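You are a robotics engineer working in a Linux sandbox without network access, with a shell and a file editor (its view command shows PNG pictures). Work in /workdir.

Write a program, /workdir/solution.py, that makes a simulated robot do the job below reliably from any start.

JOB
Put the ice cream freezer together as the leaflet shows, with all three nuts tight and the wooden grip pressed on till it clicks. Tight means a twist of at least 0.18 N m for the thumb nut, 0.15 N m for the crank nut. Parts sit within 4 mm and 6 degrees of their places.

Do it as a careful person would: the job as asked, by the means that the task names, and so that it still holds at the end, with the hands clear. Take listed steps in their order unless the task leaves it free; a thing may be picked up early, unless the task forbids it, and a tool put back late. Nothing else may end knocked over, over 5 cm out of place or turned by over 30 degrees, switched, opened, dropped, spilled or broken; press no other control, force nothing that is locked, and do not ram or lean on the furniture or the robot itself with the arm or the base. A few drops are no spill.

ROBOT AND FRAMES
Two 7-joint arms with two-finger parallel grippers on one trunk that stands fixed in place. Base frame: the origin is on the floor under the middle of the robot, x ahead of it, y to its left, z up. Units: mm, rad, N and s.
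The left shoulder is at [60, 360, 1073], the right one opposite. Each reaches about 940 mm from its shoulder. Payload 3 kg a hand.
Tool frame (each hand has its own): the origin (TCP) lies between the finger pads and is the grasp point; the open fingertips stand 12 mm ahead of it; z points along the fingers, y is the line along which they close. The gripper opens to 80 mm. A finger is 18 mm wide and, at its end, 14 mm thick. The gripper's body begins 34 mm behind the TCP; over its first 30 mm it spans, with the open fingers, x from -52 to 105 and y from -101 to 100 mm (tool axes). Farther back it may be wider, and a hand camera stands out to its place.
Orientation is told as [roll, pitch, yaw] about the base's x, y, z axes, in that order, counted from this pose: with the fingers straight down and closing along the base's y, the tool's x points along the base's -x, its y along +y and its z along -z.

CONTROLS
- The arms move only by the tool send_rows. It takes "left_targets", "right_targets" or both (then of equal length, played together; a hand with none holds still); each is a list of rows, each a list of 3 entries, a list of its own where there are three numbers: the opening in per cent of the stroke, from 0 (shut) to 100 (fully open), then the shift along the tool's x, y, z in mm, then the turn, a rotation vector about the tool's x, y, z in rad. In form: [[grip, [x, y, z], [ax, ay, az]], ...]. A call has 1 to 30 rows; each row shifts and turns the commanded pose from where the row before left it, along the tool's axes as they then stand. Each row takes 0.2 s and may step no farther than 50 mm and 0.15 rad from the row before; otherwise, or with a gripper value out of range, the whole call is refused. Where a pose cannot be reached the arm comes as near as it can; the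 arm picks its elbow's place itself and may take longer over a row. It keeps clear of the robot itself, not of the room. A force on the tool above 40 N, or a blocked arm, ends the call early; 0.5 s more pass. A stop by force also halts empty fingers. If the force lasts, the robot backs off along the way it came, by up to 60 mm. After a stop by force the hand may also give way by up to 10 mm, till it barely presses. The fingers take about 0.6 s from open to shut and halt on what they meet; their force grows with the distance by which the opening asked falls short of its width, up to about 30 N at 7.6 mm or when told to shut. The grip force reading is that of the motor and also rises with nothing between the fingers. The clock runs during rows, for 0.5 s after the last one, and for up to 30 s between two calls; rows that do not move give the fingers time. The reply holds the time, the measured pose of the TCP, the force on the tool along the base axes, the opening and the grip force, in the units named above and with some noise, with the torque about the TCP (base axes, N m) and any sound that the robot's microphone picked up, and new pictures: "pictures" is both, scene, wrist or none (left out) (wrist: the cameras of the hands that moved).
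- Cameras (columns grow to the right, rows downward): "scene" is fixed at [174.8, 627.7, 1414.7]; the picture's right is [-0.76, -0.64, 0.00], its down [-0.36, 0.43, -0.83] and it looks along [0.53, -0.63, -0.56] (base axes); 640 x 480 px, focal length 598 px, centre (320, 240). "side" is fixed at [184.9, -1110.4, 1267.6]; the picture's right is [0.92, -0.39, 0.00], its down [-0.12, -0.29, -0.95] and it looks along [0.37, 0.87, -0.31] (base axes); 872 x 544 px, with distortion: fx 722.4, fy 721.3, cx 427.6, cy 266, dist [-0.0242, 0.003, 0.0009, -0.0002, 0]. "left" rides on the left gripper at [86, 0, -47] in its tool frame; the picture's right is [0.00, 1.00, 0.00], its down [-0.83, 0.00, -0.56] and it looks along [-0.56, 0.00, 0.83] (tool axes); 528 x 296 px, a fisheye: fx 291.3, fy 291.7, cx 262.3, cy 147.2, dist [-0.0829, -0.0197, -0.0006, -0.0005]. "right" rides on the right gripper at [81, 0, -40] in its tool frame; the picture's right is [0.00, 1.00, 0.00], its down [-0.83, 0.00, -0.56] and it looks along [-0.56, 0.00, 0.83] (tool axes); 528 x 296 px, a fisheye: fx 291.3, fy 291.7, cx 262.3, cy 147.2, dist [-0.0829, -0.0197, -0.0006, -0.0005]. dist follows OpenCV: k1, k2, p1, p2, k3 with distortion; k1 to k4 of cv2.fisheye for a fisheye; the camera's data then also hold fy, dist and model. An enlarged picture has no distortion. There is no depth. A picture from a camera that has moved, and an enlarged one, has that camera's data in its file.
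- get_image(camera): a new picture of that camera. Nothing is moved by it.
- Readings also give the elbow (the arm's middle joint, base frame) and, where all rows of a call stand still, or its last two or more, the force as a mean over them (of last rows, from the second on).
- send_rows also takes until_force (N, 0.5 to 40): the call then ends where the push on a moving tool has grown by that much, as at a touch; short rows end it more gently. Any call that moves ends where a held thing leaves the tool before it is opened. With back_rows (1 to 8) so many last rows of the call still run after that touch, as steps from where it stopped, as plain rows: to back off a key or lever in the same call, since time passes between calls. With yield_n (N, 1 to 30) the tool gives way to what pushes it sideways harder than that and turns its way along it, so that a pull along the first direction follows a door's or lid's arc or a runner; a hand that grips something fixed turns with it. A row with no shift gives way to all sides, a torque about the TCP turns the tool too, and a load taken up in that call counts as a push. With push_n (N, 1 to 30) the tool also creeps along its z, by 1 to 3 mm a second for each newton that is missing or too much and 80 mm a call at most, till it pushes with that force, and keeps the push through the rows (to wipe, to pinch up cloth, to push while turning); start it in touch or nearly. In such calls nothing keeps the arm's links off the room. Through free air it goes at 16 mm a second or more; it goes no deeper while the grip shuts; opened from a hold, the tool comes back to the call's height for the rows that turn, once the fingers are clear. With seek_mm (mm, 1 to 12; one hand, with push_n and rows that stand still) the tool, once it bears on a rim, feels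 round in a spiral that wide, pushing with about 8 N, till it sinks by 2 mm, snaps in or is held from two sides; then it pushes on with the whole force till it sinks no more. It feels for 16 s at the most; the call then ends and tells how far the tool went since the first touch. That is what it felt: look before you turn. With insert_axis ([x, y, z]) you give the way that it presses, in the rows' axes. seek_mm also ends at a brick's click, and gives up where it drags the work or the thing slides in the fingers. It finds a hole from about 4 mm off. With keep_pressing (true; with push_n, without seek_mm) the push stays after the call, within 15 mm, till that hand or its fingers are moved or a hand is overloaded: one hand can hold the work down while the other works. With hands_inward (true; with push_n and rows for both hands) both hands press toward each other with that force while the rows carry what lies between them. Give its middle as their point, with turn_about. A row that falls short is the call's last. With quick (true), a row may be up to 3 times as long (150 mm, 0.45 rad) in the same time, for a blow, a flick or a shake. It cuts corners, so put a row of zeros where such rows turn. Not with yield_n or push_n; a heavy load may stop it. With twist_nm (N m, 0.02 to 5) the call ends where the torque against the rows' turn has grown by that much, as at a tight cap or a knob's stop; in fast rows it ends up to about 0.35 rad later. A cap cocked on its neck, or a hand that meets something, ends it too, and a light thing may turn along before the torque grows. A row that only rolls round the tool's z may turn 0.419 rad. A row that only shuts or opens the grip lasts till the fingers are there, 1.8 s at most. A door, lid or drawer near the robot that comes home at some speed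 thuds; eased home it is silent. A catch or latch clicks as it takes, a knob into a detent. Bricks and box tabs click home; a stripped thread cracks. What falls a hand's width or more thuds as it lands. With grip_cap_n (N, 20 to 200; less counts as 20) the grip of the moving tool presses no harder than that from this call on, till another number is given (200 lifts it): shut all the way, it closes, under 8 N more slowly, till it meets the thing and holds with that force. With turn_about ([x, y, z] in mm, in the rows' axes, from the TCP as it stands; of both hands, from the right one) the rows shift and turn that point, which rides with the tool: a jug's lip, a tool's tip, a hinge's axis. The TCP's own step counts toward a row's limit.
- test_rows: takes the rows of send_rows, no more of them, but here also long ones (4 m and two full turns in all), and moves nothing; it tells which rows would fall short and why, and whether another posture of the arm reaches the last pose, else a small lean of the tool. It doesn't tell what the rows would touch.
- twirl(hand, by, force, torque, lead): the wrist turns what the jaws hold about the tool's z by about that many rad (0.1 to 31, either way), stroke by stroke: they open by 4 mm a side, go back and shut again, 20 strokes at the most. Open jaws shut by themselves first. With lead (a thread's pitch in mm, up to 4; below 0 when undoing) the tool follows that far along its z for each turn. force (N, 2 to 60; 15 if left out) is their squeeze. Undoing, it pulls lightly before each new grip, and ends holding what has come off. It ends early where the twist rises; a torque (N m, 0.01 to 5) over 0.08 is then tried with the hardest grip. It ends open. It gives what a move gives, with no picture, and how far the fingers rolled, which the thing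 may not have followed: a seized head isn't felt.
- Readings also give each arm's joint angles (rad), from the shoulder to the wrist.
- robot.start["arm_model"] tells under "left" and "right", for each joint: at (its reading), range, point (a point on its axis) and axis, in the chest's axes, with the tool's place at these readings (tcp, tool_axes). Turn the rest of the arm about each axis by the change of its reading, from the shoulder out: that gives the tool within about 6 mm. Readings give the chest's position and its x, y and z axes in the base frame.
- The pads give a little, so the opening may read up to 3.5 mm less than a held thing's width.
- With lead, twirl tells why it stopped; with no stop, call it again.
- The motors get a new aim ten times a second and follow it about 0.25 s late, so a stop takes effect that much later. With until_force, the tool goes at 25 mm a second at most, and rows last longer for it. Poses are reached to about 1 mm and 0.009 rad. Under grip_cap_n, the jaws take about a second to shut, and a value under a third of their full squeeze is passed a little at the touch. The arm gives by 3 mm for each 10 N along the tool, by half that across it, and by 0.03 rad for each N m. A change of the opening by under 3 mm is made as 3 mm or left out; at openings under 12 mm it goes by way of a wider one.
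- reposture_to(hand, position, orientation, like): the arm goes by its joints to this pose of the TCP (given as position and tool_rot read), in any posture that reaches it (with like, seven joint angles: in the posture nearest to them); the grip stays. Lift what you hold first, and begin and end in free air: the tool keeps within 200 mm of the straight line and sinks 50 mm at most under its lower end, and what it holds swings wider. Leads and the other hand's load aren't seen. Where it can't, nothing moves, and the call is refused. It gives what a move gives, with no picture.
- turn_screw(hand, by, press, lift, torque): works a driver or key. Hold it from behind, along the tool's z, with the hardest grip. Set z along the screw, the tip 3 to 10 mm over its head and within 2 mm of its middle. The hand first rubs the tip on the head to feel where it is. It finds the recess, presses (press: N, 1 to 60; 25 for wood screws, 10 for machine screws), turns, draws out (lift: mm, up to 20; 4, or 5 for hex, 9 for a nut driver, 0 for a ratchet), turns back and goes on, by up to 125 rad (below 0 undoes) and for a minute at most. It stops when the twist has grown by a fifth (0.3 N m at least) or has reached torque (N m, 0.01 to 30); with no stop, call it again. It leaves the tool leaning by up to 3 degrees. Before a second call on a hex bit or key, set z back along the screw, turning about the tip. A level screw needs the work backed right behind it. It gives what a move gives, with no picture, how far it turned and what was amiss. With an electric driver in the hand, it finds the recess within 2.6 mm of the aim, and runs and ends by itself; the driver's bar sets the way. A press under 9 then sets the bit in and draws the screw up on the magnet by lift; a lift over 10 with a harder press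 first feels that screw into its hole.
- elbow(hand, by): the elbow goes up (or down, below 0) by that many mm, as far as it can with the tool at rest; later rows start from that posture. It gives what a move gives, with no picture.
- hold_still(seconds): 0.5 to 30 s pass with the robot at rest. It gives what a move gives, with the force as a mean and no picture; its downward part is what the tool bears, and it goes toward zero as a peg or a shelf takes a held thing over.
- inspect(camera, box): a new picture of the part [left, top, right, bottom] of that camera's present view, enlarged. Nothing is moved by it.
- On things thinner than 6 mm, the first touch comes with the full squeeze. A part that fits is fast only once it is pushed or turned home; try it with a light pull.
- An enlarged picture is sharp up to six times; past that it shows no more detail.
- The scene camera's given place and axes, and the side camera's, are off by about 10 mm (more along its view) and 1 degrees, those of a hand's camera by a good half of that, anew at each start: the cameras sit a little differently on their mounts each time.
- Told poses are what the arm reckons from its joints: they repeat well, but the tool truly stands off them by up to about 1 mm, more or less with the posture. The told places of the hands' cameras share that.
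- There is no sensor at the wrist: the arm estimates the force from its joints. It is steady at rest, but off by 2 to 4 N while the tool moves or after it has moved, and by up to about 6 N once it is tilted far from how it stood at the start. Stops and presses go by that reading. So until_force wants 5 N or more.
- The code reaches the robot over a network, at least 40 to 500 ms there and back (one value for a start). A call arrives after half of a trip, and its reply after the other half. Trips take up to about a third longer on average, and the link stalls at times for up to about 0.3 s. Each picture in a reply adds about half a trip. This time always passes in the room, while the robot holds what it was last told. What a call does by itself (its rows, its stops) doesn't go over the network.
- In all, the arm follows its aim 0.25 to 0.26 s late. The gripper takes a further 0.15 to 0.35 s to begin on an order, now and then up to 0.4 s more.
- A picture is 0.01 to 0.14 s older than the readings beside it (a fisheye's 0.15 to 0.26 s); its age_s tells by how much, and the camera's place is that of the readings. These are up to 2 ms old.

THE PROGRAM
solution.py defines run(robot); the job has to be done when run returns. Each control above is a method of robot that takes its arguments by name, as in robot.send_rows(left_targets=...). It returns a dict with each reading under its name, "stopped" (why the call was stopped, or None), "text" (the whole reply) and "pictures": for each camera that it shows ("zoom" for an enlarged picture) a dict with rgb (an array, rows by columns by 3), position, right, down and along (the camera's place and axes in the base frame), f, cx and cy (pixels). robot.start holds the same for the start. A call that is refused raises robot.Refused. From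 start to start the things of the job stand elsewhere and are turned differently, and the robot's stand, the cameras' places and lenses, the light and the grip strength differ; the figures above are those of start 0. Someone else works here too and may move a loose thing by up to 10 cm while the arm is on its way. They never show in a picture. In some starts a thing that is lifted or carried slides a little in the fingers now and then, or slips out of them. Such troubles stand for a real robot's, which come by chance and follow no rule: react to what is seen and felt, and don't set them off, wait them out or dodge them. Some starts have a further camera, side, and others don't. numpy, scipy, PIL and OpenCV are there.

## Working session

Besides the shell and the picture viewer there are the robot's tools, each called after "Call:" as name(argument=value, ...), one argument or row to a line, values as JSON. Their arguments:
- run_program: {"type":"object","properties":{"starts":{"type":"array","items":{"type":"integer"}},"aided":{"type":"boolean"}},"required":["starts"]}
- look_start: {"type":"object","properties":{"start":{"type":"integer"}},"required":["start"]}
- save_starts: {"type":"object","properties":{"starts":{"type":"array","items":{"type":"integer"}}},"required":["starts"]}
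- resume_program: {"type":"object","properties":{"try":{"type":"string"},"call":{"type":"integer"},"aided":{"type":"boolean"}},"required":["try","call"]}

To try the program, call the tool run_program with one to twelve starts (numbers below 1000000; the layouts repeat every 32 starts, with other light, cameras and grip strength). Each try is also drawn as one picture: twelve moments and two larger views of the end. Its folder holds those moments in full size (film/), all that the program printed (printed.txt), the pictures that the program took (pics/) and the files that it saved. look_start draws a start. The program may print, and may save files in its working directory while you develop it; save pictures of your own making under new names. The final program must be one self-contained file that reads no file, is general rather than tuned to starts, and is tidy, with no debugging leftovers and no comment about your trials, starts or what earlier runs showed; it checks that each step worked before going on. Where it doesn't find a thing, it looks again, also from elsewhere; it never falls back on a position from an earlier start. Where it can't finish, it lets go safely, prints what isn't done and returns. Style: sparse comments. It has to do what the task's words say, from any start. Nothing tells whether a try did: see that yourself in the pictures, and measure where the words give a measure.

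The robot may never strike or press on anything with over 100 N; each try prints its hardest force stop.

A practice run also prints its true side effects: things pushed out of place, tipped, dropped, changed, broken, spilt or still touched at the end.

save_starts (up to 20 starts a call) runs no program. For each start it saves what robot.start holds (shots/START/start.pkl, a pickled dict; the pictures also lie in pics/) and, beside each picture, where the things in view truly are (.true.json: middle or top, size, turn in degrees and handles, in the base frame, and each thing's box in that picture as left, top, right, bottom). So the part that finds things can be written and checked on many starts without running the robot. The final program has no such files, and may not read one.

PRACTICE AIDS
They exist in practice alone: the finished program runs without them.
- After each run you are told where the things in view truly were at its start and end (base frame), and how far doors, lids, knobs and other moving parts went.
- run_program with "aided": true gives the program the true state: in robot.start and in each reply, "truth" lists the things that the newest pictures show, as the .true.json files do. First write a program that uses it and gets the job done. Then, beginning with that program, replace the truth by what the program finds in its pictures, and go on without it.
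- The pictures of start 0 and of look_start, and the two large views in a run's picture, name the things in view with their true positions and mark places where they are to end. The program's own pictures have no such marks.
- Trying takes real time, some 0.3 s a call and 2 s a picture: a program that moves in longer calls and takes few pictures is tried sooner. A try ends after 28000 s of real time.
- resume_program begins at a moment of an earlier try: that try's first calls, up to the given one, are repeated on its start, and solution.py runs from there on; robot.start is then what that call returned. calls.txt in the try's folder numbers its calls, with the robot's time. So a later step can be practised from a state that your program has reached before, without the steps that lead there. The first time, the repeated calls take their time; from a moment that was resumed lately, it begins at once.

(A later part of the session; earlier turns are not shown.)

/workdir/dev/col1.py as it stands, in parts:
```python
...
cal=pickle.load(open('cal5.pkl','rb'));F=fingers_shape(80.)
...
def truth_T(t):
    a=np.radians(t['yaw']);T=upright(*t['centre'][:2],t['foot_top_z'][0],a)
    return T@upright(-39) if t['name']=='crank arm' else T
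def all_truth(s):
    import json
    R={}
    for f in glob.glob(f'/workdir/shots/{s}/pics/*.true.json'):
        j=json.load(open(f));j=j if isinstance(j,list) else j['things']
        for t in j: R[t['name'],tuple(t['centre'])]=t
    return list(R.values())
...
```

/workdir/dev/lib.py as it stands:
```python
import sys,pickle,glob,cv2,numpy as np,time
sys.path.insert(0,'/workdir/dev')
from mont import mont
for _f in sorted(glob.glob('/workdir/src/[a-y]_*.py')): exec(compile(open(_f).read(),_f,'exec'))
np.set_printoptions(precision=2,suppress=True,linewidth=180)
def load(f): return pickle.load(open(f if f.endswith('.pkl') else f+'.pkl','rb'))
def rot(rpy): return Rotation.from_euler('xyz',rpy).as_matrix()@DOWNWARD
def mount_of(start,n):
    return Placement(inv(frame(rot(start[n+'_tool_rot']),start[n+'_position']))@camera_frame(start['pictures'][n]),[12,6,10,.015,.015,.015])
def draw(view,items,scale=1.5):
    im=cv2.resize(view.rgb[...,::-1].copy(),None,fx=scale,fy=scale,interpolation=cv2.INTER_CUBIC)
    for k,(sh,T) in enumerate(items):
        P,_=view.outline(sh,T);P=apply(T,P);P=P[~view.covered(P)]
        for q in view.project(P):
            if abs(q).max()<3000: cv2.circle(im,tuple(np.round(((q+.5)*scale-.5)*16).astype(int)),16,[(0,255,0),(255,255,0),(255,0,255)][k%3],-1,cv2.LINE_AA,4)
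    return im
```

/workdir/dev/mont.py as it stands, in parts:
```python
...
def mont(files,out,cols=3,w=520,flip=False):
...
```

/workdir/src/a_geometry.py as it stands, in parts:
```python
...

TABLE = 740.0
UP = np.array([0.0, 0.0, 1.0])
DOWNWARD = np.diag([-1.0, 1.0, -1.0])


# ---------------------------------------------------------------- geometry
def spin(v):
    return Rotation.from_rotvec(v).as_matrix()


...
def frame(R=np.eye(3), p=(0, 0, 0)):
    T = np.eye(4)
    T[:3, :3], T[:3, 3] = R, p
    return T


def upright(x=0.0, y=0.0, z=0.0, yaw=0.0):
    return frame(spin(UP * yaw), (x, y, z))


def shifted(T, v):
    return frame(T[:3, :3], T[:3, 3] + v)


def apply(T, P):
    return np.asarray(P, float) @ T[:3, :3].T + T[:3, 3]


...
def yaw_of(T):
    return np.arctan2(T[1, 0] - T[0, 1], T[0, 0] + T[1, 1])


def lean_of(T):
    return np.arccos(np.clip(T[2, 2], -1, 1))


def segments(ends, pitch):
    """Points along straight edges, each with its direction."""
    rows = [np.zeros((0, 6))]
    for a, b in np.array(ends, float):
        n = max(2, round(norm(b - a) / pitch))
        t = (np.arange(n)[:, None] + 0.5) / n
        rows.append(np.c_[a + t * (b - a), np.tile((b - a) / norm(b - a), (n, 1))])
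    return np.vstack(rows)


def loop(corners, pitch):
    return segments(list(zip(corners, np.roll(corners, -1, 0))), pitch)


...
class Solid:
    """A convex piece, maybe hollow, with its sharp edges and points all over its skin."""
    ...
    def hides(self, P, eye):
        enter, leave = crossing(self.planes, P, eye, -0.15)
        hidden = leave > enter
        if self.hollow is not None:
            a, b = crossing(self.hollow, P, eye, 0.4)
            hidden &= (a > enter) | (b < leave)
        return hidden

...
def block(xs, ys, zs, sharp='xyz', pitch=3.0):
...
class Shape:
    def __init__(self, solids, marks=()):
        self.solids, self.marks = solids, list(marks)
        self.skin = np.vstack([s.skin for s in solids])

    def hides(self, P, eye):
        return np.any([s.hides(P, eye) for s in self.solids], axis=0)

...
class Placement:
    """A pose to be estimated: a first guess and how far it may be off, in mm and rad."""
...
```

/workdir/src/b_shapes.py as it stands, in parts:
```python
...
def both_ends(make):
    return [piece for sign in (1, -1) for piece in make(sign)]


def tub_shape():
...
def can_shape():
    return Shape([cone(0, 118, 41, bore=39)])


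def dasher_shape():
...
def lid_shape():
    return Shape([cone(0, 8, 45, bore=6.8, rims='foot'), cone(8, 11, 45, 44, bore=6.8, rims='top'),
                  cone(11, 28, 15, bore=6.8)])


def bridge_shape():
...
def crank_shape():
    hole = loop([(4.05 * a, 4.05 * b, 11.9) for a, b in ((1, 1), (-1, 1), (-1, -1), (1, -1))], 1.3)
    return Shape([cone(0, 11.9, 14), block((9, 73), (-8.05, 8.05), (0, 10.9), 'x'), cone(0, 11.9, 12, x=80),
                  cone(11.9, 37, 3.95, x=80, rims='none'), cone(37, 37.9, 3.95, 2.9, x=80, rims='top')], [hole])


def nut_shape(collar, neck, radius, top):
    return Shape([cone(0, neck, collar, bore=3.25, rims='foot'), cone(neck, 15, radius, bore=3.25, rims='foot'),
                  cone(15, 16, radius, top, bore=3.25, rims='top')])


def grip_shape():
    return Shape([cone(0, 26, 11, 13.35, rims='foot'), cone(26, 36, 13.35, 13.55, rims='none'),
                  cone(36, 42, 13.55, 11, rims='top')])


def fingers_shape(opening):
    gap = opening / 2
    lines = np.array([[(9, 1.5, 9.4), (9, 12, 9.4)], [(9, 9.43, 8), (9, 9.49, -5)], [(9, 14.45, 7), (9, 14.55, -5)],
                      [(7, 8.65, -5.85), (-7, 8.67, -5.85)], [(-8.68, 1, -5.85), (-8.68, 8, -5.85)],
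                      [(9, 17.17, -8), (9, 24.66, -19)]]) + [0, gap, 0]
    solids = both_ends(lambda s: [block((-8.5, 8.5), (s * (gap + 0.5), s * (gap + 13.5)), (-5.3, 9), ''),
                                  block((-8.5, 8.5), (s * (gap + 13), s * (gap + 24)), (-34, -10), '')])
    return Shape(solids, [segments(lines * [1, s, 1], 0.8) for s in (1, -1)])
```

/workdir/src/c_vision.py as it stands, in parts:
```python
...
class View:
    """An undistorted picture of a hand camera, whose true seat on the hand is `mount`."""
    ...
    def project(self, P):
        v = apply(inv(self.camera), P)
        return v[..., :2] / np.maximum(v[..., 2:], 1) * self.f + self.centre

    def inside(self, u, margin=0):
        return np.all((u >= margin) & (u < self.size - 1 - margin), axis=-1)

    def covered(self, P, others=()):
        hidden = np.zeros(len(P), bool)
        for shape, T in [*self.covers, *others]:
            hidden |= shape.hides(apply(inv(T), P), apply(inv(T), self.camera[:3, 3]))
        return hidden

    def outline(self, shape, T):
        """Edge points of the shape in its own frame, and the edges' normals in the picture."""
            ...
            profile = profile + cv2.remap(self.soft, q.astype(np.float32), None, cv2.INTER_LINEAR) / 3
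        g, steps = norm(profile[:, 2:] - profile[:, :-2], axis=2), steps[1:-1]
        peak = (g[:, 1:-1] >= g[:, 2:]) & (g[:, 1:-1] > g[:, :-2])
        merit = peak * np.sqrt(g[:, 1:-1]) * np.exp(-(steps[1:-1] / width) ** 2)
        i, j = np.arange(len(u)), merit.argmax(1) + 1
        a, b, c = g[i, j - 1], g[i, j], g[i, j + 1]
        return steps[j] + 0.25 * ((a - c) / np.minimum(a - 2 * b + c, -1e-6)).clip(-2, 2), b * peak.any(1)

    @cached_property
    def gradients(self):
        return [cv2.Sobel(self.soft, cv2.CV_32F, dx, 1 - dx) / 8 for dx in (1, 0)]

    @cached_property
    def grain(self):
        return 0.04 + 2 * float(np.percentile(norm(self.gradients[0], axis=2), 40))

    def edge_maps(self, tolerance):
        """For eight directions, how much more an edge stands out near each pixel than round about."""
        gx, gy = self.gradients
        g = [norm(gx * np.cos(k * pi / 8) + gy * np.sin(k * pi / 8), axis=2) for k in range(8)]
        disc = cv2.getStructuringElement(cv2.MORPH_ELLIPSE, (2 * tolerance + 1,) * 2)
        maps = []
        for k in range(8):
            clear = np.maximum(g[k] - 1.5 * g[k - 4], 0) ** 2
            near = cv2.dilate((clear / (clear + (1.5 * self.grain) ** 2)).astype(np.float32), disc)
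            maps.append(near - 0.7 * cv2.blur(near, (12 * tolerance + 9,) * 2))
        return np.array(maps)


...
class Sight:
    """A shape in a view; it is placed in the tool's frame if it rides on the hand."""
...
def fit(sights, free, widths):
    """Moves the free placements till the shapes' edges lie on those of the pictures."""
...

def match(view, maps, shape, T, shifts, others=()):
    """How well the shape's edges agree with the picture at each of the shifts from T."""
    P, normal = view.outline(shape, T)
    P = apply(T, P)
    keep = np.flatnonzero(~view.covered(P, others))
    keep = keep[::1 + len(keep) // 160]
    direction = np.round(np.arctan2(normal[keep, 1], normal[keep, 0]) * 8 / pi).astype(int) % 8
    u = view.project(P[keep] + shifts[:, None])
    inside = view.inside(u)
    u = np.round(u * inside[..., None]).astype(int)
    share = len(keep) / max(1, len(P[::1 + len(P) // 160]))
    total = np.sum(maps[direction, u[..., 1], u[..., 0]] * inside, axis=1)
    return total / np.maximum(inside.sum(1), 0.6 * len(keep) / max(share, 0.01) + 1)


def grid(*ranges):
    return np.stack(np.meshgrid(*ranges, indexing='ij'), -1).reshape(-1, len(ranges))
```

```bash
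cd /workdir; python3 - <<'EOF'
s=open('src/b_shapes.py').read()
i=s.index('def fingers_shape')
s=s[:i]+'''def leaflet_shape():
    corners = np.array([(0, -204, 0), (0, 204, 0), (172, 204, 267), (172, -204, 267)], float)
    planes = [(-0.841, 0, 0.541, 0), (1, 0, 0, 172), (0, 1, 0, 204), (0, -1, 0, 204), (0, 0, -1, 0)]
    skin = segments([corners[:2] + k * (corners[2] - corners[1]) for k in np.linspace(0, 1, 17)], 20)
    return Shape([Solid(np.array(planes), loop(corners, 10), skin[:, :3])])


def fingers_shape(opening):
    gap = opening / 2
    lines = np.array([[(9, 1.5, 9.4), (9, 12, 9.4)], [(9, 9.43, 8), (9, 9.49, -5)], [(9, 14.45, 7), (9, 14.55, -5)],
                      [(7, 8.65, -5.85), (-7, 8.67, -5.85)], [(-8.68, 1, -5.85), (-8.68, 8, -5.85)],
                      [(9, 17.17, -8), (9, 24.66, -19)]]) + [0, gap, 0]
    steps = (0.3, 14.5, -6, 10.5), (9, 19, -12, -6), (12, 24, -19, -12), (12, 26, -36, -19)
    solids = both_ends(lambda s: [block((-9, 9), (s * (gap + a), s * (gap + b)), zs, '') for a, b, *zs in steps])
    cover = Shape(solids + [block((-19, 19), (-100, 100), (-90, -35), '')])
    return cover, Shape([], [segments(lines * [1, s, 1], 0.8) for s in (1, -1)])


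'''
open('src/b_shapes.py','w').write(s)
s=open('src/a_geometry.py').read()
s=s.replace("self.skin = np.vstack([s.skin for s in solids])","self.skin = np.vstack([np.zeros((0, 3))] + [s.skin for s in solids])")
s=s.replace("return np.any([s.hides(P, eye) for s in self.solids], axis=0)","return np.any([np.zeros(len(P), bool)] + [s.hides(P, eye) for s in self.solids], axis=0)")
s=s.replace('''def segments(ends, pitch):''','''def grid(*ranges):
    return np.stack(np.meshgrid(*ranges, indexing='ij'), -1).reshape(-1, len(ranges))


def spread(limit, step):
    n = int(np.ceil(limit / step - 1e-6))
    return np.arange(-n, n + 1) * step


def segments(ends, pitch):''')
open('src/a_geometry.py','w').write(s)
s=open('src/c_vision.py').read()
i=s.index('def match(')
s=s[:i]+'''def match(view, maps, shape, T, shifts, others=()):
    """How well the shape's edges agree with the picture at each of the shifts from T."""
    P, normal = view.outline(shape, T)
    P, normal = apply(T, P[::1 + len(P) // 200]), normal[::1 + len(P) // 200]
    clear = ~view.covered(P, others)
    direction = np.round(np.arctan2(normal[clear, 1], normal[clear, 0]) * 8 / pi).astype(int) % 8
    u = view.project(P[clear] + shifts[:, None])
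    inside = view.inside(u)
    u = np.round(u * inside[..., None]).astype(int)
    total = np.sum(maps[direction, u[..., 1], u[..., 0]] * inside, axis=1)
    return total / np.maximum(inside.sum(1), 0.5 * len(P) + 1)


def locate(view, shape, guesses, reach, slack, riding=False, behind=()):
    """Tries each guess, shifted by up to `reach` along each axis, and fits the best one."""
    parent = view.tool if riding else np.eye(4)
    scale = view.scale(parent[:3] @ guesses[0] @ np.r_[shape.skin.mean(0), 1])
    step = max(0.8, 2.5 / scale, max(reach) / 10)
    shifts = grid(*[spread(r, step) for r in reach])
    tolerance = int(np.ceil(0.6 * step * scale))
    maps = view.edge_maps(tolerance)
    scores = [match(view, maps, shape, parent @ T, shifts @ parent[:3, :3].T, behind) for T in guesses]
    scores = np.array(scores) - 0.03 * norm(shifts, axis=1) / max(*reach, 1)
    i, j = np.unravel_index(scores.argmax(), scores.shape)
    placement = Placement(shifted(guesses[i], shifts[j]), slack)
    sight = Sight(view, shape, placement, riding, behind)
    fit([sight], [placement], np.geomspace(2 * tolerance + 2, 2.5, 4))
    return sight


def scan(view, part, stance, others):
    """The likeliest poses of a part that rests on the table in this stance, best first."""
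    step = 3 + part.radius / 25
    spots = grid(np.arange(*TABLE_X, step), np.arange(*TABLE_Y, step), [TABLE])
    heart = apply(stance, part.heart)
    u = view.project(spots + heart[2] * UP)
    spots, u = spots[view.inside(u)], u[view.inside(u)].astype(int)
    if not len(spots):
        return []
    scale = view.scale(spots.mean(0))
    size = int(part.blot * scale) * 2 + 1
    tinted = cv2.blur(part.has_tint(view.tints).astype(np.float32), (size, size))
    spots = spots[tinted[u[:, 1], u[:, 0]] > part.share]
    spots = spots[~view.covered(spots + heart[2] * UP, others)]
    maps = view.edge_maps(int(np.ceil(0.6 * step * scale)))
    period = part.period if lean_of(stance) < 0.01 else 2 * pi
    yaws = np.linspace(0, period, 1 + int(period * part.radius / (1.5 * step)), endpoint=False)
    cells = np.unique(spots // 50, axis=0, return_inverse=True)[1].ravel()
    found = []
    for cell in np.unique(cells):
        here = spots[cells == cell]
        middle = here.mean(0)
        for yaw in yaws:
            T = upright(*middle, yaw) @ upright(*-heart[:2]) @ stance
            score = match(view, maps, part.shape, T, here - middle)
            found.append((score.max(), shifted(T, here[score.argmax()] - middle)))
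    return [T for _, T in sorted(found, key=lambda item: -item[0])]


def recognise(view, part, T, others):
    """Fits a part near pose T; gives its pose and how well edges and colour bear it out."""
    turns = spread(0.06 if part.period or lean_of(T) > 0.01 else 0, 4 / part.radius)
    guesses = [frame(spin(UP * a) @ T[:3, :3], T[:3, 3]) for a in turns]
    sight = locate(view, part.shape, guesses, (8, 8, 0), ON_TABLE, behind=others)
    if sight.count < 0.3 * len(view.outline(part.shape, sight.T)[0]):
        return sight.T, 0.0
    P = apply(sight.T, part.heart + 0.85 * (part.shape.skin - part.heart))
    u = view.project(P)
    u = u[view.inside(u) & ~view.covered(P, others)].astype(int)
    tinted = len(u) and part.has_tint(view.tints[u[:, 1], u[:, 0]]).mean() > part.share
    return sight.T, sight.agreement * tinted


'''
s=s.replace('''    def inside(self, u, margin=0):''','''    def scale(self, point):
        """Pixels for each mm at that point."""
        return self.f / max(apply(inv(self.camera), point)[2], 40)

    def inside(self, u, margin=0):''')
s=s.replace('''    def edge_maps(self, tolerance):''','''    @cached_property
    def tints(self):
        """Brightness, redness and yellowness of each pixel, as logarithms against the table's."""
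        colour = 2 * np.log(self.soft)
        u = self.project(grid(np.arange(*TABLE_X, 10), np.arange(*TABLE_Y, 10), [TABLE]))
        u = u[self.inside(u)].astype(int)
        colour = colour - np.median(colour[u[:, 1], u[:, 0]], axis=0)
        return colour @ np.array([[1 / 3, 1 / 3, 1 / 3], [1, -1, 0], [-1, 2, -1]]).T

    def edge_maps(self, tolerance):''')
open('src/c_vision.py','w').write(s)
s=open('src/a_geometry.py').read()
s=s.replace("TABLE = 740.0\n","TABLE = 740.0\nTABLE_X, TABLE_Y = (535, 1100), (-580, 600)\n").replace("DOWNWARD = np.diag([-1.0, 1.0, -1.0])\n","DOWNWARD = np.diag([-1.0, 1.0, -1.0])\nON_TABLE = (5, 5, 0.3, 0.001, 0.001, 0.05)\n")
open('src/a_geometry.py','w').write(s)
EOF
cat > src/d_parts.py <<'EOF'
# ---------------------------------------------------------------- parts

# Least and greatest brightness, redness and yellowness.
WOOD = (-2, 0.15, -0.3), (0.8, 0.7, 0.33)
BRASS = (-1.2, -0.15, 0.3), (1.2, 0.5, 3)
RED = (-2, 0.6, -3), (1, 3, -0.3)
BLACK = (-5, -0.3, -0.3), (-0.55, 0.3, 0.3)
STEEL = (-1.5, -0.2, -0.25), (2, 0.2, 0.25)
PAPER = (0.2, -0.15, -0.2), (2, 0.25, 0.2)


class Part:
    """A kind of thing. It looks the same after a turn by `period`; 0 stands for round.

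    Its colour fills at least `share` of what is seen within `blot` mm of its `heart`. A grip is
    (x, y, z, yaw, width): where the TCP goes, how the tool is turned and what lies between the pads.
    """

    def __init__(self, name, shape, period, tint, heart, blot, share=0.4, grips=()):
        self.name, self.shape, self.period, self.tint, self.grips = name, shape, period, tint, grips
        self.heart, self.blot, self.share = np.array(heart, float), blot, share
        self.radius = norm((shape.skin - self.heart)[:, :2], axis=1).max()

    def has_tint(self, tints):
        return np.all((tints > self.tint[0]) & (tints < self.tint[1]), axis=-1)


def all_round(z, width, offset=0.0, yaws=np.arange(24) * pi / 12):
    return [(-s * np.sin(a), s * np.cos(a), z, a, width) for a in yaws for s in {offset, -offset}]


TUB = Part('tub', tub_shape(), pi, WOOD, (0, 0, 90), 50,
           grips=all_round(127, 9.5, 77, [(k + 0.5) * pi / 8 for k in (-3, -2, -1, 0, 1, 2, 5, 6, 7, 8, 9, 10)]))
LEAFLET = Part('leaflet', leaflet_shape(), 2 * pi, PAPER, (13, 0, 20), 25, 0.2)
CAN = Part('can', can_shape(), 0, STEEL, (0, 0, 60), 25, grips=all_round(114, 3.6, 40))
DASHER = Part('dasher', dasher_shape(), pi / 2, WOOD, (0, 0, 60), 36, 0.02, grips=all_round(152, 11.5))
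LID = Part('lid', lid_shape(), 0, STEEL, (0, 0, 11), 25, grips=all_round(32.5, 29.2))
BRIDGE = Part('bridge', bridge_shape(), pi, RED, (0, 0, 30), 12,
              grips=[(-26, 0, 38, 0, 23.5), (26, 0, 38, pi, 23.5)] + all_round(47.5, 29.2))
CRANK = Part('crank arm', crank_shape(), 2 * pi, RED, (38, 0, 8), 8,
             grips=[(26, 0, 14, a, 15.4) for a in (0, pi)])
THUMB_NUT = Part('thumb nut', nut_shape(8, 5.8, 12.9, 12.05), 0, BRASS, (0, 0, 12), 9, grips=all_round(17, 25.2))
CRANK_NUT = Part('crank nut', nut_shape(9.2, 5.1, 14.4, 14), 0, BLACK, (0, 0, 12), 10, grips=all_round(17, 29))
GRIP = Part('wooden grip', grip_shape(), 0, WOOD, (0, 0, 26), 9, grips=all_round(33, 26.1))


EOF
cd dev; cat > scan1.py <<'EOF'
from col1 import *
import sys
NM={'freezer tub':TUB,'cream can':CAN,'dasher':DASHER,'can lid':LID,'bridge':BRIDGE,'crank arm':CRANK,'thumb nut':THUMB_NUT,'crank nut':CRANK_NUT,'wooden grip':GRIP}
COV=F[0];out=[]
for s in map(int,sys.argv[1:]):
    d=f'/workdir/runs/014_start{s}/';st=load(d+'start');TR=all_truth(s)
    for n in('left','right'):
        m=mount_of(st,n);m.offset=cal[s,n];v=View(load(d+f'{n}_s0')['pictures']['zoom'],m);v.covers=[(COV,v.tool)];others=[];line=f'{s} {n}: '
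        for part in (TUB,LEAFLET,CAN,LID,BRIDGE,DASHER,CRANK,THUMB_NUT,THUMB_NUT,CRANK_NUT,GRIP):
            t0=time.time();c=scan(v,part,np.eye(4),others);r=[recognise(v,part,T,others) for T in c[:4]]
            def good(T): return any(NM[t['name']] is part and norm(truth_T(t)[:2,3]-T[:2,3])<5 for t in TR) or part is LEAFLET
            g=max([a for T,a in r if good(T)],default=0);b=max([a for T,a in r if not good(T)],default=0)
            line+=f"{part.name[:7]} {g:.2f}/{b:.2f} ({time.time()-t0:.0f}) "
            if r:
                T,a=max(r,key=lambda x:x[1])
                if a>.65: others.append((part.shape,T))
                if part is LEAFLET: line+=str(np.round([*T[:2,3],np.degrees(yaw_of(T))]))
        print(line);out.append(draw(v,others,1))
mont(out,f'/tmp/a{sys.argv[1]}.png',4,480)
EOF
python3 scan1.py 1 4 8 11 & python3 scan1.py 14 20 23 28; wait
```

```text
1 left: tub 0.89/0.00 (3) leaflet 0.60/0.00 (12) [538.  44.   0.]can 0.73/0.60 (2) lid 0.81/0.56 (2) bridge 0.00/0.00 (2) dasher 0.81/0.00 (4) crank a 0.00/0.78 (2) thumb n 0.95/0.00 (1) thumb n 0.87/0.00 (1) crank n 0.00/0.69 (1) wooden  0.00/0.40 (1) 
1 right: tub 0.88/0.62 (4) leaflet 1.00/0.00 (6) [ 615. -528.   90.]can 0.00/0.42 (1) lid 0.00/0.60 (2) bridge 0.91/0.00 (3) dasher 0.00/0.59 (6) crank a 0.92/0.69 (2) thumb n 0.98/0.00 (1) thumb n 0.93/0.00 (1) crank n 0.88/0.00 (1) wooden  0.90/0.00 (1) 
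4 left: tub 0.83/0.00 (4) leaflet 0.76/0.00 (11) [1015.  137. -179.]can 0.00/0.55 (1) lid 0.88/0.49 (1) bridge 0.00/0.00 (2) dasher 0.88/0.00 (3) crank a 0.00/0.77 (1) thumb n 0.94/0.50 (1) thumb n 0.00/0.50 (1) crank n 0.00/0.70 (1) wooden  0.00/0.57 (1) 
4 right: tub 0.85/0.00 (4) leaflet 0.95/0.00 (6) [990. -85. 169.]can 0.00/0.49 (1) lid 0.00/0.34 (1) bridge 0.88/0.00 (3) dasher 0.00/0.60 (5) crank a 0.87/0.64 (2) thumb n 0.96/0.00 (0) thumb n 0.94/0.00 (1) crank n 0.91/0.49 (1) wooden  0.95/0.53 (1) 
8 left: tub 0.86/0.00 (4) leaflet 0.68/0.00 (11) [1012.  236.  157.]can 0.00/0.51 (1) lid 0.89/0.26 (2) bridge 0.00/0.00 (2) dasher 0.00/0.77 (3) crank a 0.00/0.60 (1) thumb n 0.95/0.30 (1) thumb n 0.00/0.30 (1) crank n 0.00/0.00 (1) wooden  0.00/0.70 (1) 
8 right: tub 0.86/0.00 (4) leaflet 1.00/0.00 (6) [ 618. -529.   90.]can 0.00/0.56 (1) lid 0.00/0.59 (1) bridge 0.88/0.00 (2) dasher 0.00/0.60 (5) crank a 0.93/0.60 (3) thumb n 1.00/0.00 (1) thumb n 0.94/0.00 (1) crank n 1.00/0.00 (1) wooden  0.72/0.56 (1) 
11 left: tub 0.86/0.00 (3) leaflet 0.75/0.00 (10) [998. 174.  -4.]can 0.76/0.51 (1) lid 0.84/0.50 (2) bridge 0.00/0.53 (2) dasher 0.83/0.00 (5) crank a 0.00/0.55 (1) thumb n 0.00/0.36 (1) thumb n 0.00/0.36 (1) crank n 0.00/0.00 (1) wooden  0.00/0.79 (1) 
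11 right: tub 0.87/0.59 (4) leaflet 0.95/0.00 (6) [ 614. -538.   90.]can 0.00/0.52 (1) lid 0.00/0.61 (2) bridge 0.96/0.00 (3) dasher 0.87/0.00 (6) crank a 0.93/0.69 (3) thumb n 1.00/0.00 (1) thumb n 0.92/0.00 (0) crank n 0.91/0.55 (1) wooden  0.00/0.59 (1) 
14 left: tub 0.89/0.58 (4) leaflet 0.84/0.00 (10) [1007.  106. -169.]can 0.00/0.34 (1) lid 0.85/0.36 (2) bridge 0.00/0.00 (2) dasher 0.80/0.00 (4) crank a 0.00/0.70 (2) thumb n 0.97/0.41 (1) thumb n 0.96/0.64 (1) crank n 0.88/0.51 (1) wooden  0.00/0.73 (1) 
14 right: tub 0.87/0.00 (3) leaflet 1.00/0.00 (5) [ 587. -531.   90.]can 0.00/0.54 (1) lid 0.00/0.34 (2) bridge 0.92/0.00 (3) dasher 0.00/0.58 (5) crank a 0.93/0.80 (3) thumb n 1.00/0.00 (0) thumb n 0.91/0.00 (0) crank n 0.94/0.52 (1) wooden  0.91/0.86 (1) 
20 left: tub 0.87/0.00 (3) leaflet 0.68/0.00 (12) [989.  96. 173.]can 0.00/0.56 (1) lid 0.89/0.50 (1) bridge 0.00/0.00 (1) dasher 0.90/0.00 (4) crank a 0.00/0.93 (1) thumb n 0.99/0.50 (1) thumb n 0.00/0.50 (1) crank n 0.00/0.44 (1) wooden  0.00/0.00 (1) 
20 right: tub 0.90/0.00 (4) leaflet 1.00/0.00 (6) [ 623. -527.   90.]can 0.00/0.53 (1) lid 0.00/0.56 (1) bridge 0.89/0.00 (3) dasher 0.00/0.39 (6) crank a 0.93/0.71 (3) thumb n 1.00/0.00 (1) thumb n 0.93/0.00 (1) crank n 0.88/0.39 (1) wooden  0.00/0.68 (1) 
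23 left: tub 0.86/0.00 (4) leaflet 0.00/0.00 (13) [1014.  114. -174.]can 0.98/0.56 (1) lid 0.90/0.00 (2) bridge 0.00/0.49 (2) dasher 0.87/0.00 (5) crank a 0.00/0.72 (2) thumb n 0.00/0.47 (1) thumb n 0.00/0.47 (1) crank n 0.00/0.66 (1) wooden  0.00/0.64 (1) 
23 right: tub 0.86/0.00 (3) leaflet 0.95/0.00 (8) [ 585. -536.   90.]can 0.00/0.61 (2) lid 0.00/0.53 (1) bridge 0.96/0.00 (4) dasher 0.00/0.59 (5) crank a 0.94/0.76 (3) thumb n 0.98/0.00 (1) thumb n 0.97/0.00 (1) crank n 0.93/0.00 (1) wooden  0.00/0.73 (1) 
28 left: tub 0.83/0.58 (4) leaflet 0.76/0.00 (11) [989.  55. 178.]can 0.00/0.41 (1) lid 0.85/0.59 (1) bridge 0.00/0.00 (1) dasher 0.89/0.00 (4) crank a 0.91/0.00 (1) thumb n 1.00/0.00 (1) thumb n 0.92/0.00 (1) crank n 0.00/0.62 (1) wooden  0.00/0.72 (1) 
28 right: tub 0.89/0.00 (4) leaflet 1.00/0.00 (8) [ 551. -534.   90.]can 0.00/0.50 (2) lid 0.00/0.49 (2) bridge 0.91/0.00 (4) dasher 0.00/0.44 (5) crank a 0.91/0.79 (2) thumb n 0.92/0.00 (1) thumb n 0.92/0.00 (1) crank n 1.00/0.71 (1) wooden  0.64/0.68 (1) 
```

```bash
cd /workdir; ls src dev runs; cat src/a_geometry.py src/b_shapes.py
```

```text
dev:
base.py
cal0.py
cal1.pkl
cal1.py
cal2.py
cal3.pkl
cal3.py
cal4.py
cal5.pkl
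cal5.py
col1.py
dimfit.py
dims1.py
dims2.py
dims3.py
dims4.py
leaf1.py
lib.py
mont.py
par1.pkl
par2.pkl
par3.pkl
scan1.py
vis0.py

runs:
002_start1
004_start0
005_start0
006_start0
007_start0
008_start0
009_start0
010_start0
011_start0
012_start0
013_start0
014_start1
014_start11
014_start14
014_start20
014_start23
014_start28
014_start4
014_start8
015_start0
016_start0
017_start0
018_start0
019_start0
020_start0
021_start0
022_start0

src:
a_geometry.py
b_shapes.py
c_vision.py
d_parts.py
"""Assembles the ice cream freezer, guided by edge models fitted to the hand cameras' pictures."""
from functools import cached_property

import cv2
import numpy as np
from numpy import pi
from numpy.linalg import inv, norm
from scipy.spatial.transform import Rotation

TABLE = 740.0
TABLE_X, TABLE_Y = (535, 1100), (-580, 600)
UP = np.array([0.0, 0.0, 1.0])
DOWNWARD = np.diag([-1.0, 1.0, -1.0])
ON_TABLE = (5, 5, 0.3, 0.001, 0.001, 0.05)


# ---------------------------------------------------------------- geometry

def spin(v):
    return Rotation.from_rotvec(v).as_matrix()


def turn_of(R):
    return Rotation.from_matrix(R).as_rotvec()


def frame(R=np.eye(3), p=(0, 0, 0)):
    T = np.eye(4)
    T[:3, :3], T[:3, 3] = R, p
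    return T


def upright(x=0.0, y=0.0, z=0.0, yaw=0.0):
    return frame(spin(UP * yaw), (x, y, z))


def shifted(T, v):
    return frame(T[:3, :3], T[:3, 3] + v)


def apply(T, P):
    return np.asarray(P, float) @ T[:3, :3].T + T[:3, 3]


def wrap(angle, period=2 * pi):
    return (angle + period / 2) % period - period / 2


def yaw_of(T):
    return np.arctan2(T[1, 0] - T[0, 1], T[0, 0] + T[1, 1])


def lean_of(T):
    return np.arccos(np.clip(T[2, 2], -1, 1))


def grid(*ranges):
    return np.stack(np.meshgrid(*ranges, indexing='ij'), -1).reshape(-1, len(ranges))


def spread(limit, step):
    n = int(np.ceil(limit / step - 1e-6))
    return np.arange(-n, n + 1) * step


def segments(ends, pitch):
    """Points along straight edges, each with its direction."""
    rows = [np.zeros((0, 6))]
    for a, b in np.array(ends, float):
        n = max(2, round(norm(b - a) / pitch))
        t = (np.arange(n)[:, None] + 0.5) / n
        rows.append(np.c_[a + t * (b - a), np.tile((b - a) / norm(b - a), (n, 1))])
    return np.vstack(rows)


def loop(corners, pitch):
    return segments(list(zip(corners, np.roll(corners, -1, 0))), pitch)


def ring(x, z, r, n):
    a = np.arange(n) * 2 * pi / n
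    return np.c_[x + r * np.cos(a), r * np.sin(a), np.full(n, z)]


def circle(x, z, r):
    P = ring(x, z, r, int(16 + 1.2 * r))
    return np.c_[P, np.cross(UP, P - [x, 0, z]) / r]


def cone_planes(x, z0, z1, r0, r1, n=20):
    a, c = (np.arange(n) + 0.5) * 2 * pi / n, np.cos(pi / n)
    k = c * (r1 - r0) / (z1 - z0)
    N = np.c_[np.cos(a), np.sin(a), np.full(n, -k)]
    sides = np.c_[N, N @ [x, 0, z0] + c * r0] / np.hypot(1, k)
    return np.vstack([sides, [[0, 0, 1, z1], [0, 0, -1, -z0]]])


def crossing(planes, P, eye, pad):
    """Where the rays from the points to the eye enter and leave a convex body."""
    rate = (eye - P) @ planes[:, :3].T
    t = (planes[:, 3] + pad - P @ planes[:, :3].T) / np.where(abs(rate) < 1e-9, 1e-9, rate)
    return np.where(rate <= -1e-9, t, 0).max(1).clip(0), np.where(rate > -1e-9, t, 1).min(1)


class Solid:
    """A convex piece, maybe hollow, with its sharp edges and points all over its skin."""

    def __init__(self, planes, edges, skin, hollow=None, barrel=None):
        self.planes, self.edges, self.skin = planes, edges, skin
        self.hollow, self.barrel = hollow, barrel

    def hides(self, P, eye):
        enter, leave = crossing(self.planes, P, eye, -0.15)
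        hidden = leave > enter
        if self.hollow is not None:
            a, b = crossing(self.hollow, P, eye, 0.4)
            hidden &= (a > enter) | (b < leave)
        return hidden

    def outline(self, eye):
        if self.barrel is None:
            return self.edges
        x, z0, z1, r0, r1 = self.barrel
        grazing = (r0 + (r1 - r0) / (z1 - z0) * (eye[2] - z0)) / (np.hypot(eye[0] - x, eye[1]) + 1e-6)
        if abs(grazing) > 0.95:
            return self.edges
        sides = np.arctan2(eye[1], eye[0] - x) + np.arccos(grazing) * np.array([-1, 1])
        ends = [[(x + r * np.cos(a), r * np.sin(a), z) for r, z in ((r0, z0), (r1, z1))] for a in sides]
        return np.vstack([self.edges, segments(ends, 1 + (z1 - z0) / 25)])


def cone_skin(x, z0, z1, r0, r1):
    t = np.linspace(0, 1, int(2 + (z1 - z0) / 8))
    return np.vstack([ring(x, z0 + k * (z1 - z0), r0 + k * (r1 - r0), int(6 + r1)) for k in t])


def cone(z0, z1, r0, r1=None, x=0.0, bore=0.0, rims='both'):
    r1 = r1 or r0
    edges = [np.zeros((0, 6))]
    edges += [circle(x, z0, r0)] if rims in ('both', 'foot') else []
    edges += [circle(x, z1, r1)] if rims in ('both', 'top') else []
    edges += [circle(x, z1, bore)] if bore and rims in ('both', 'top') else []
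    hollow = cone_planes(x, z0 - 1, z1 + 1, bore, bore) if bore else None
    return Solid(cone_planes(x, z0, z1, r0, r1), np.vstack(edges), cone_skin(x, z0, z1, r0, r1),
                 hollow, (x, z0, z1, r0, r1))


def block(xs, ys, zs, sharp='xyz', pitch=3.0):
    (x0, x1), (y0, y1), (z0, z1) = sorted(xs), sorted(ys), sorted(zs)
    ends = {'x': [((x0, y, z), (x1, y, z)) for y in ys for z in zs],
            'y': [((x, y0, z), (x, y1, z)) for x in xs for z in zs],
            'z': [((x, y, z0), (x, y, z1)) for x in xs for y in ys]}
    planes = np.c_[np.vstack([np.eye(3), -np.eye(3)]), [x1, y1, z1, -x0, -y0, -z0]]
    skin = segments(sum(ends.values(), []), 6)[:, :3]
    return Solid(planes, segments(sum((ends[k] for k in sharp), []), pitch), skin)


class Shape:
    def __init__(self, solids, marks=()):
        self.solids, self.marks = solids, list(marks)
        self.skin = np.vstack([np.zeros((0, 3))] + [s.skin for s in solids])

    def hides(self, P, eye):
        return np.any([np.zeros(len(P), bool)] + [s.hides(P, eye) for s in self.solids], axis=0)

    def outline(self, T, eye):
        """Edge points that are in sight from the eye, with their directions, in the shape's frame."""
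        eye = apply(inv(T), eye)
        edges = np.vstack([s.outline(eye) for s in self.solids] + self.marks)
        return edges[~self.hides(edges[:, :3], eye)]


class Placement:
    """A pose to be estimated: a first guess and how far it may be off, in mm and rad."""

    def __init__(self, T, slack):
        self.guess, self.slack = T.copy(), np.array(slack, float)
        self.offset = np.zeros(6)

    @property
    def T(self):
        return frame(spin(self.offset[3:]) @ self.guess[:3, :3], self.guess[:3, 3] + self.offset[:3])


# ---------------------------------------------------------------- shapes, in mm from the middle of the foot

def both_ends(make):
    return [piece for sign in (1, -1) for piece in make(sign)]


def tub_shape():
    rims = [loop(ring(0, z, r, 16), 7) for z, r in ((134.8, 83.8), (134.8, 74.1), (0, 73.7))]
    hoops = [loop(ring(0, z, 74.4 + z * 0.075, 16), 12) for z in (18, 29.4, 99.6, 111.8)]
    wall = Solid(cone_planes(0, 0, 134.8, 73.7, 83.8, 16), np.vstack(rims + hoops), cone_skin(0, 0, 135, 75, 85),
                 cone_planes(0, 19.5, 136, 65.4, 74.2, 16))
    ears = both_ends(lambda s: [block((83 * s, 116.8 * s), (-13.8, 13.8), (127.5, 134.6)),
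                                cone(134.6, 160, 2.9, x=102 * s, rims='none')])
    return Shape([wall, cone(20, 30.8, 45.8, bore=42.4, rims='top')] + ears)


def can_shape():
    return Shape([cone(0, 118, 41, bore=39)])


def dasher_shape():
    cross = both_ends(lambda s: [block((28 * s, 36 * s), (-2.45, 2.45), (0, 99.5), pitch=6),
                                 block((-2.45, 2.45), (28 * s, 36 * s), (0, 99.5), pitch=6)])
    for z in (7, 53, 97):
        cross += [block((-29, 29), (-2, 2), (z - 2.5, z + 2.5), 'x', 6),
                  block((-2, 2), (-29, 29), (z - 2.5, z + 2.5), 'y', 6)]
    return Shape([cone(0, 155, 5.9, rims='top'), block((-4.1, 4.1), (-4.1, 4.1), (155, 165.5), pitch=1.5),
                  cone(165.5, 180.5, 2.95, rims='none'), cone(180.5, 182, 2.95, 1.9, rims='top')] + cross)


def lid_shape():
    return Shape([cone(0, 8, 45, bore=6.8, rims='foot'), cone(8, 11, 45, 44, bore=6.8, rims='top'),
                  cone(11, 28, 15, bore=6.8)])


def bridge_shape():
    side = [(94.5, 0), (55.3, 0), (55.3, 25.5), (9.5, 25.5)], [(94.5, 6.7), (63.5, 6.7), (63.5, 32.7), (9.5, 32.7)]
    lines = [[(x * s, y, z) for x, z in pair] for path in side for pair in zip(path, path[1:])
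             for s in (1, -1) for y in (11.65, -11.65)]
    lines += [[(x * s, y, z) for y in (11.65, -11.65)] for path in side for x, z in path[1:3] for s in (1, -1)]
    width = (-11.65, 11.65)
    ends = both_ends(lambda s: [block((14 * s, 63.5 * s), width, (25.5, 32.7), ''),
                                block((55.3 * s, 63.5 * s), width, (0, 32), ''),
                                block((56 * s, 97 * s), width, (0, 6.7), ''), cone(0, 6.7, 14, x=102 * s, bore=3.2)])
    return Shape([cone(25, 41.8, 15.05, bore=6.6)] + ends, [segments(lines, 3)])


def crank_shape():
    hole = loop([(4.05 * a, 4.05 * b, 11.9) for a, b in ((1, 1), (-1, 1), (-1, -1), (1, -1))], 1.3)
    return Shape([cone(0, 11.9, 14), block((9, 73), (-8.05, 8.05), (0, 10.9), 'x'), cone(0, 11.9, 12, x=80),
                  cone(11.9, 37, 3.95, x=80, rims='none'), cone(37, 37.9, 3.95, 2.9, x=80, rims='top')], [hole])


def nut_shape(collar, neck, radius, top):
    return Shape([cone(0, neck, collar, bore=3.25, rims='foot'), cone(neck, 15, radius, bore=3.25, rims='foot'),
                  cone(15, 16, radius, top, bore=3.25, rims='top')])


def grip_shape():
    return Shape([cone(0, 26, 11, 13.35, rims='foot'), cone(26, 36, 13.35, 13.55, rims='none'),
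                  cone(36, 42, 13.55, 11, rims='top')])


def leaflet_shape():
    corners = np.array([(0, -204, 0), (0, 204, 0), (172, 204, 267), (172, -204, 267)], float)
    planes = [(-0.841, 0, 0.541, 0), (1, 0, 0, 172), (0, 1, 0, 204), (0, -1, 0, 204), (0, 0, -1, 0)]
    skin = segments([corners[:2] + k * (corners[2] - corners[1]) for k in np.linspace(0, 1, 17)], 20)
    return Shape([Solid(np.array(planes), loop(corners, 10), skin[:, :3])])


def fingers_shape(opening):
    gap = opening / 2
    lines = np.array([[(9, 1.5, 9.4), (9, 12, 9.4)], [(9, 9.43, 8), (9, 9.49, -5)], [(9, 14.45, 7), (9, 14.55, -5)],
                      [(7, 8.65, -5.85), (-7, 8.67, -5.85)], [(-8.68, 1, -5.85), (-8.68, 8, -5.85)],
                      [(9, 17.17, -8), (9, 24.66, -19)]]) + [0, gap, 0]
    steps = (0.3, 14.5, -6, 10.5), (9, 19, -12, -6), (12, 24, -19, -12), (12, 26, -36, -19)
    solids = both_ends(lambda s: [block((-9, 9), (s * (gap + a), s * (gap + b)), zs, '') for a, b, *zs in steps])
    cover = Shape(solids + [block((-19, 19), (-100, 100), (-90, -35), '')])
    return cover, Shape([], [segments(lines * [1, s, 1], 0.8) for s in (1, -1)])
```

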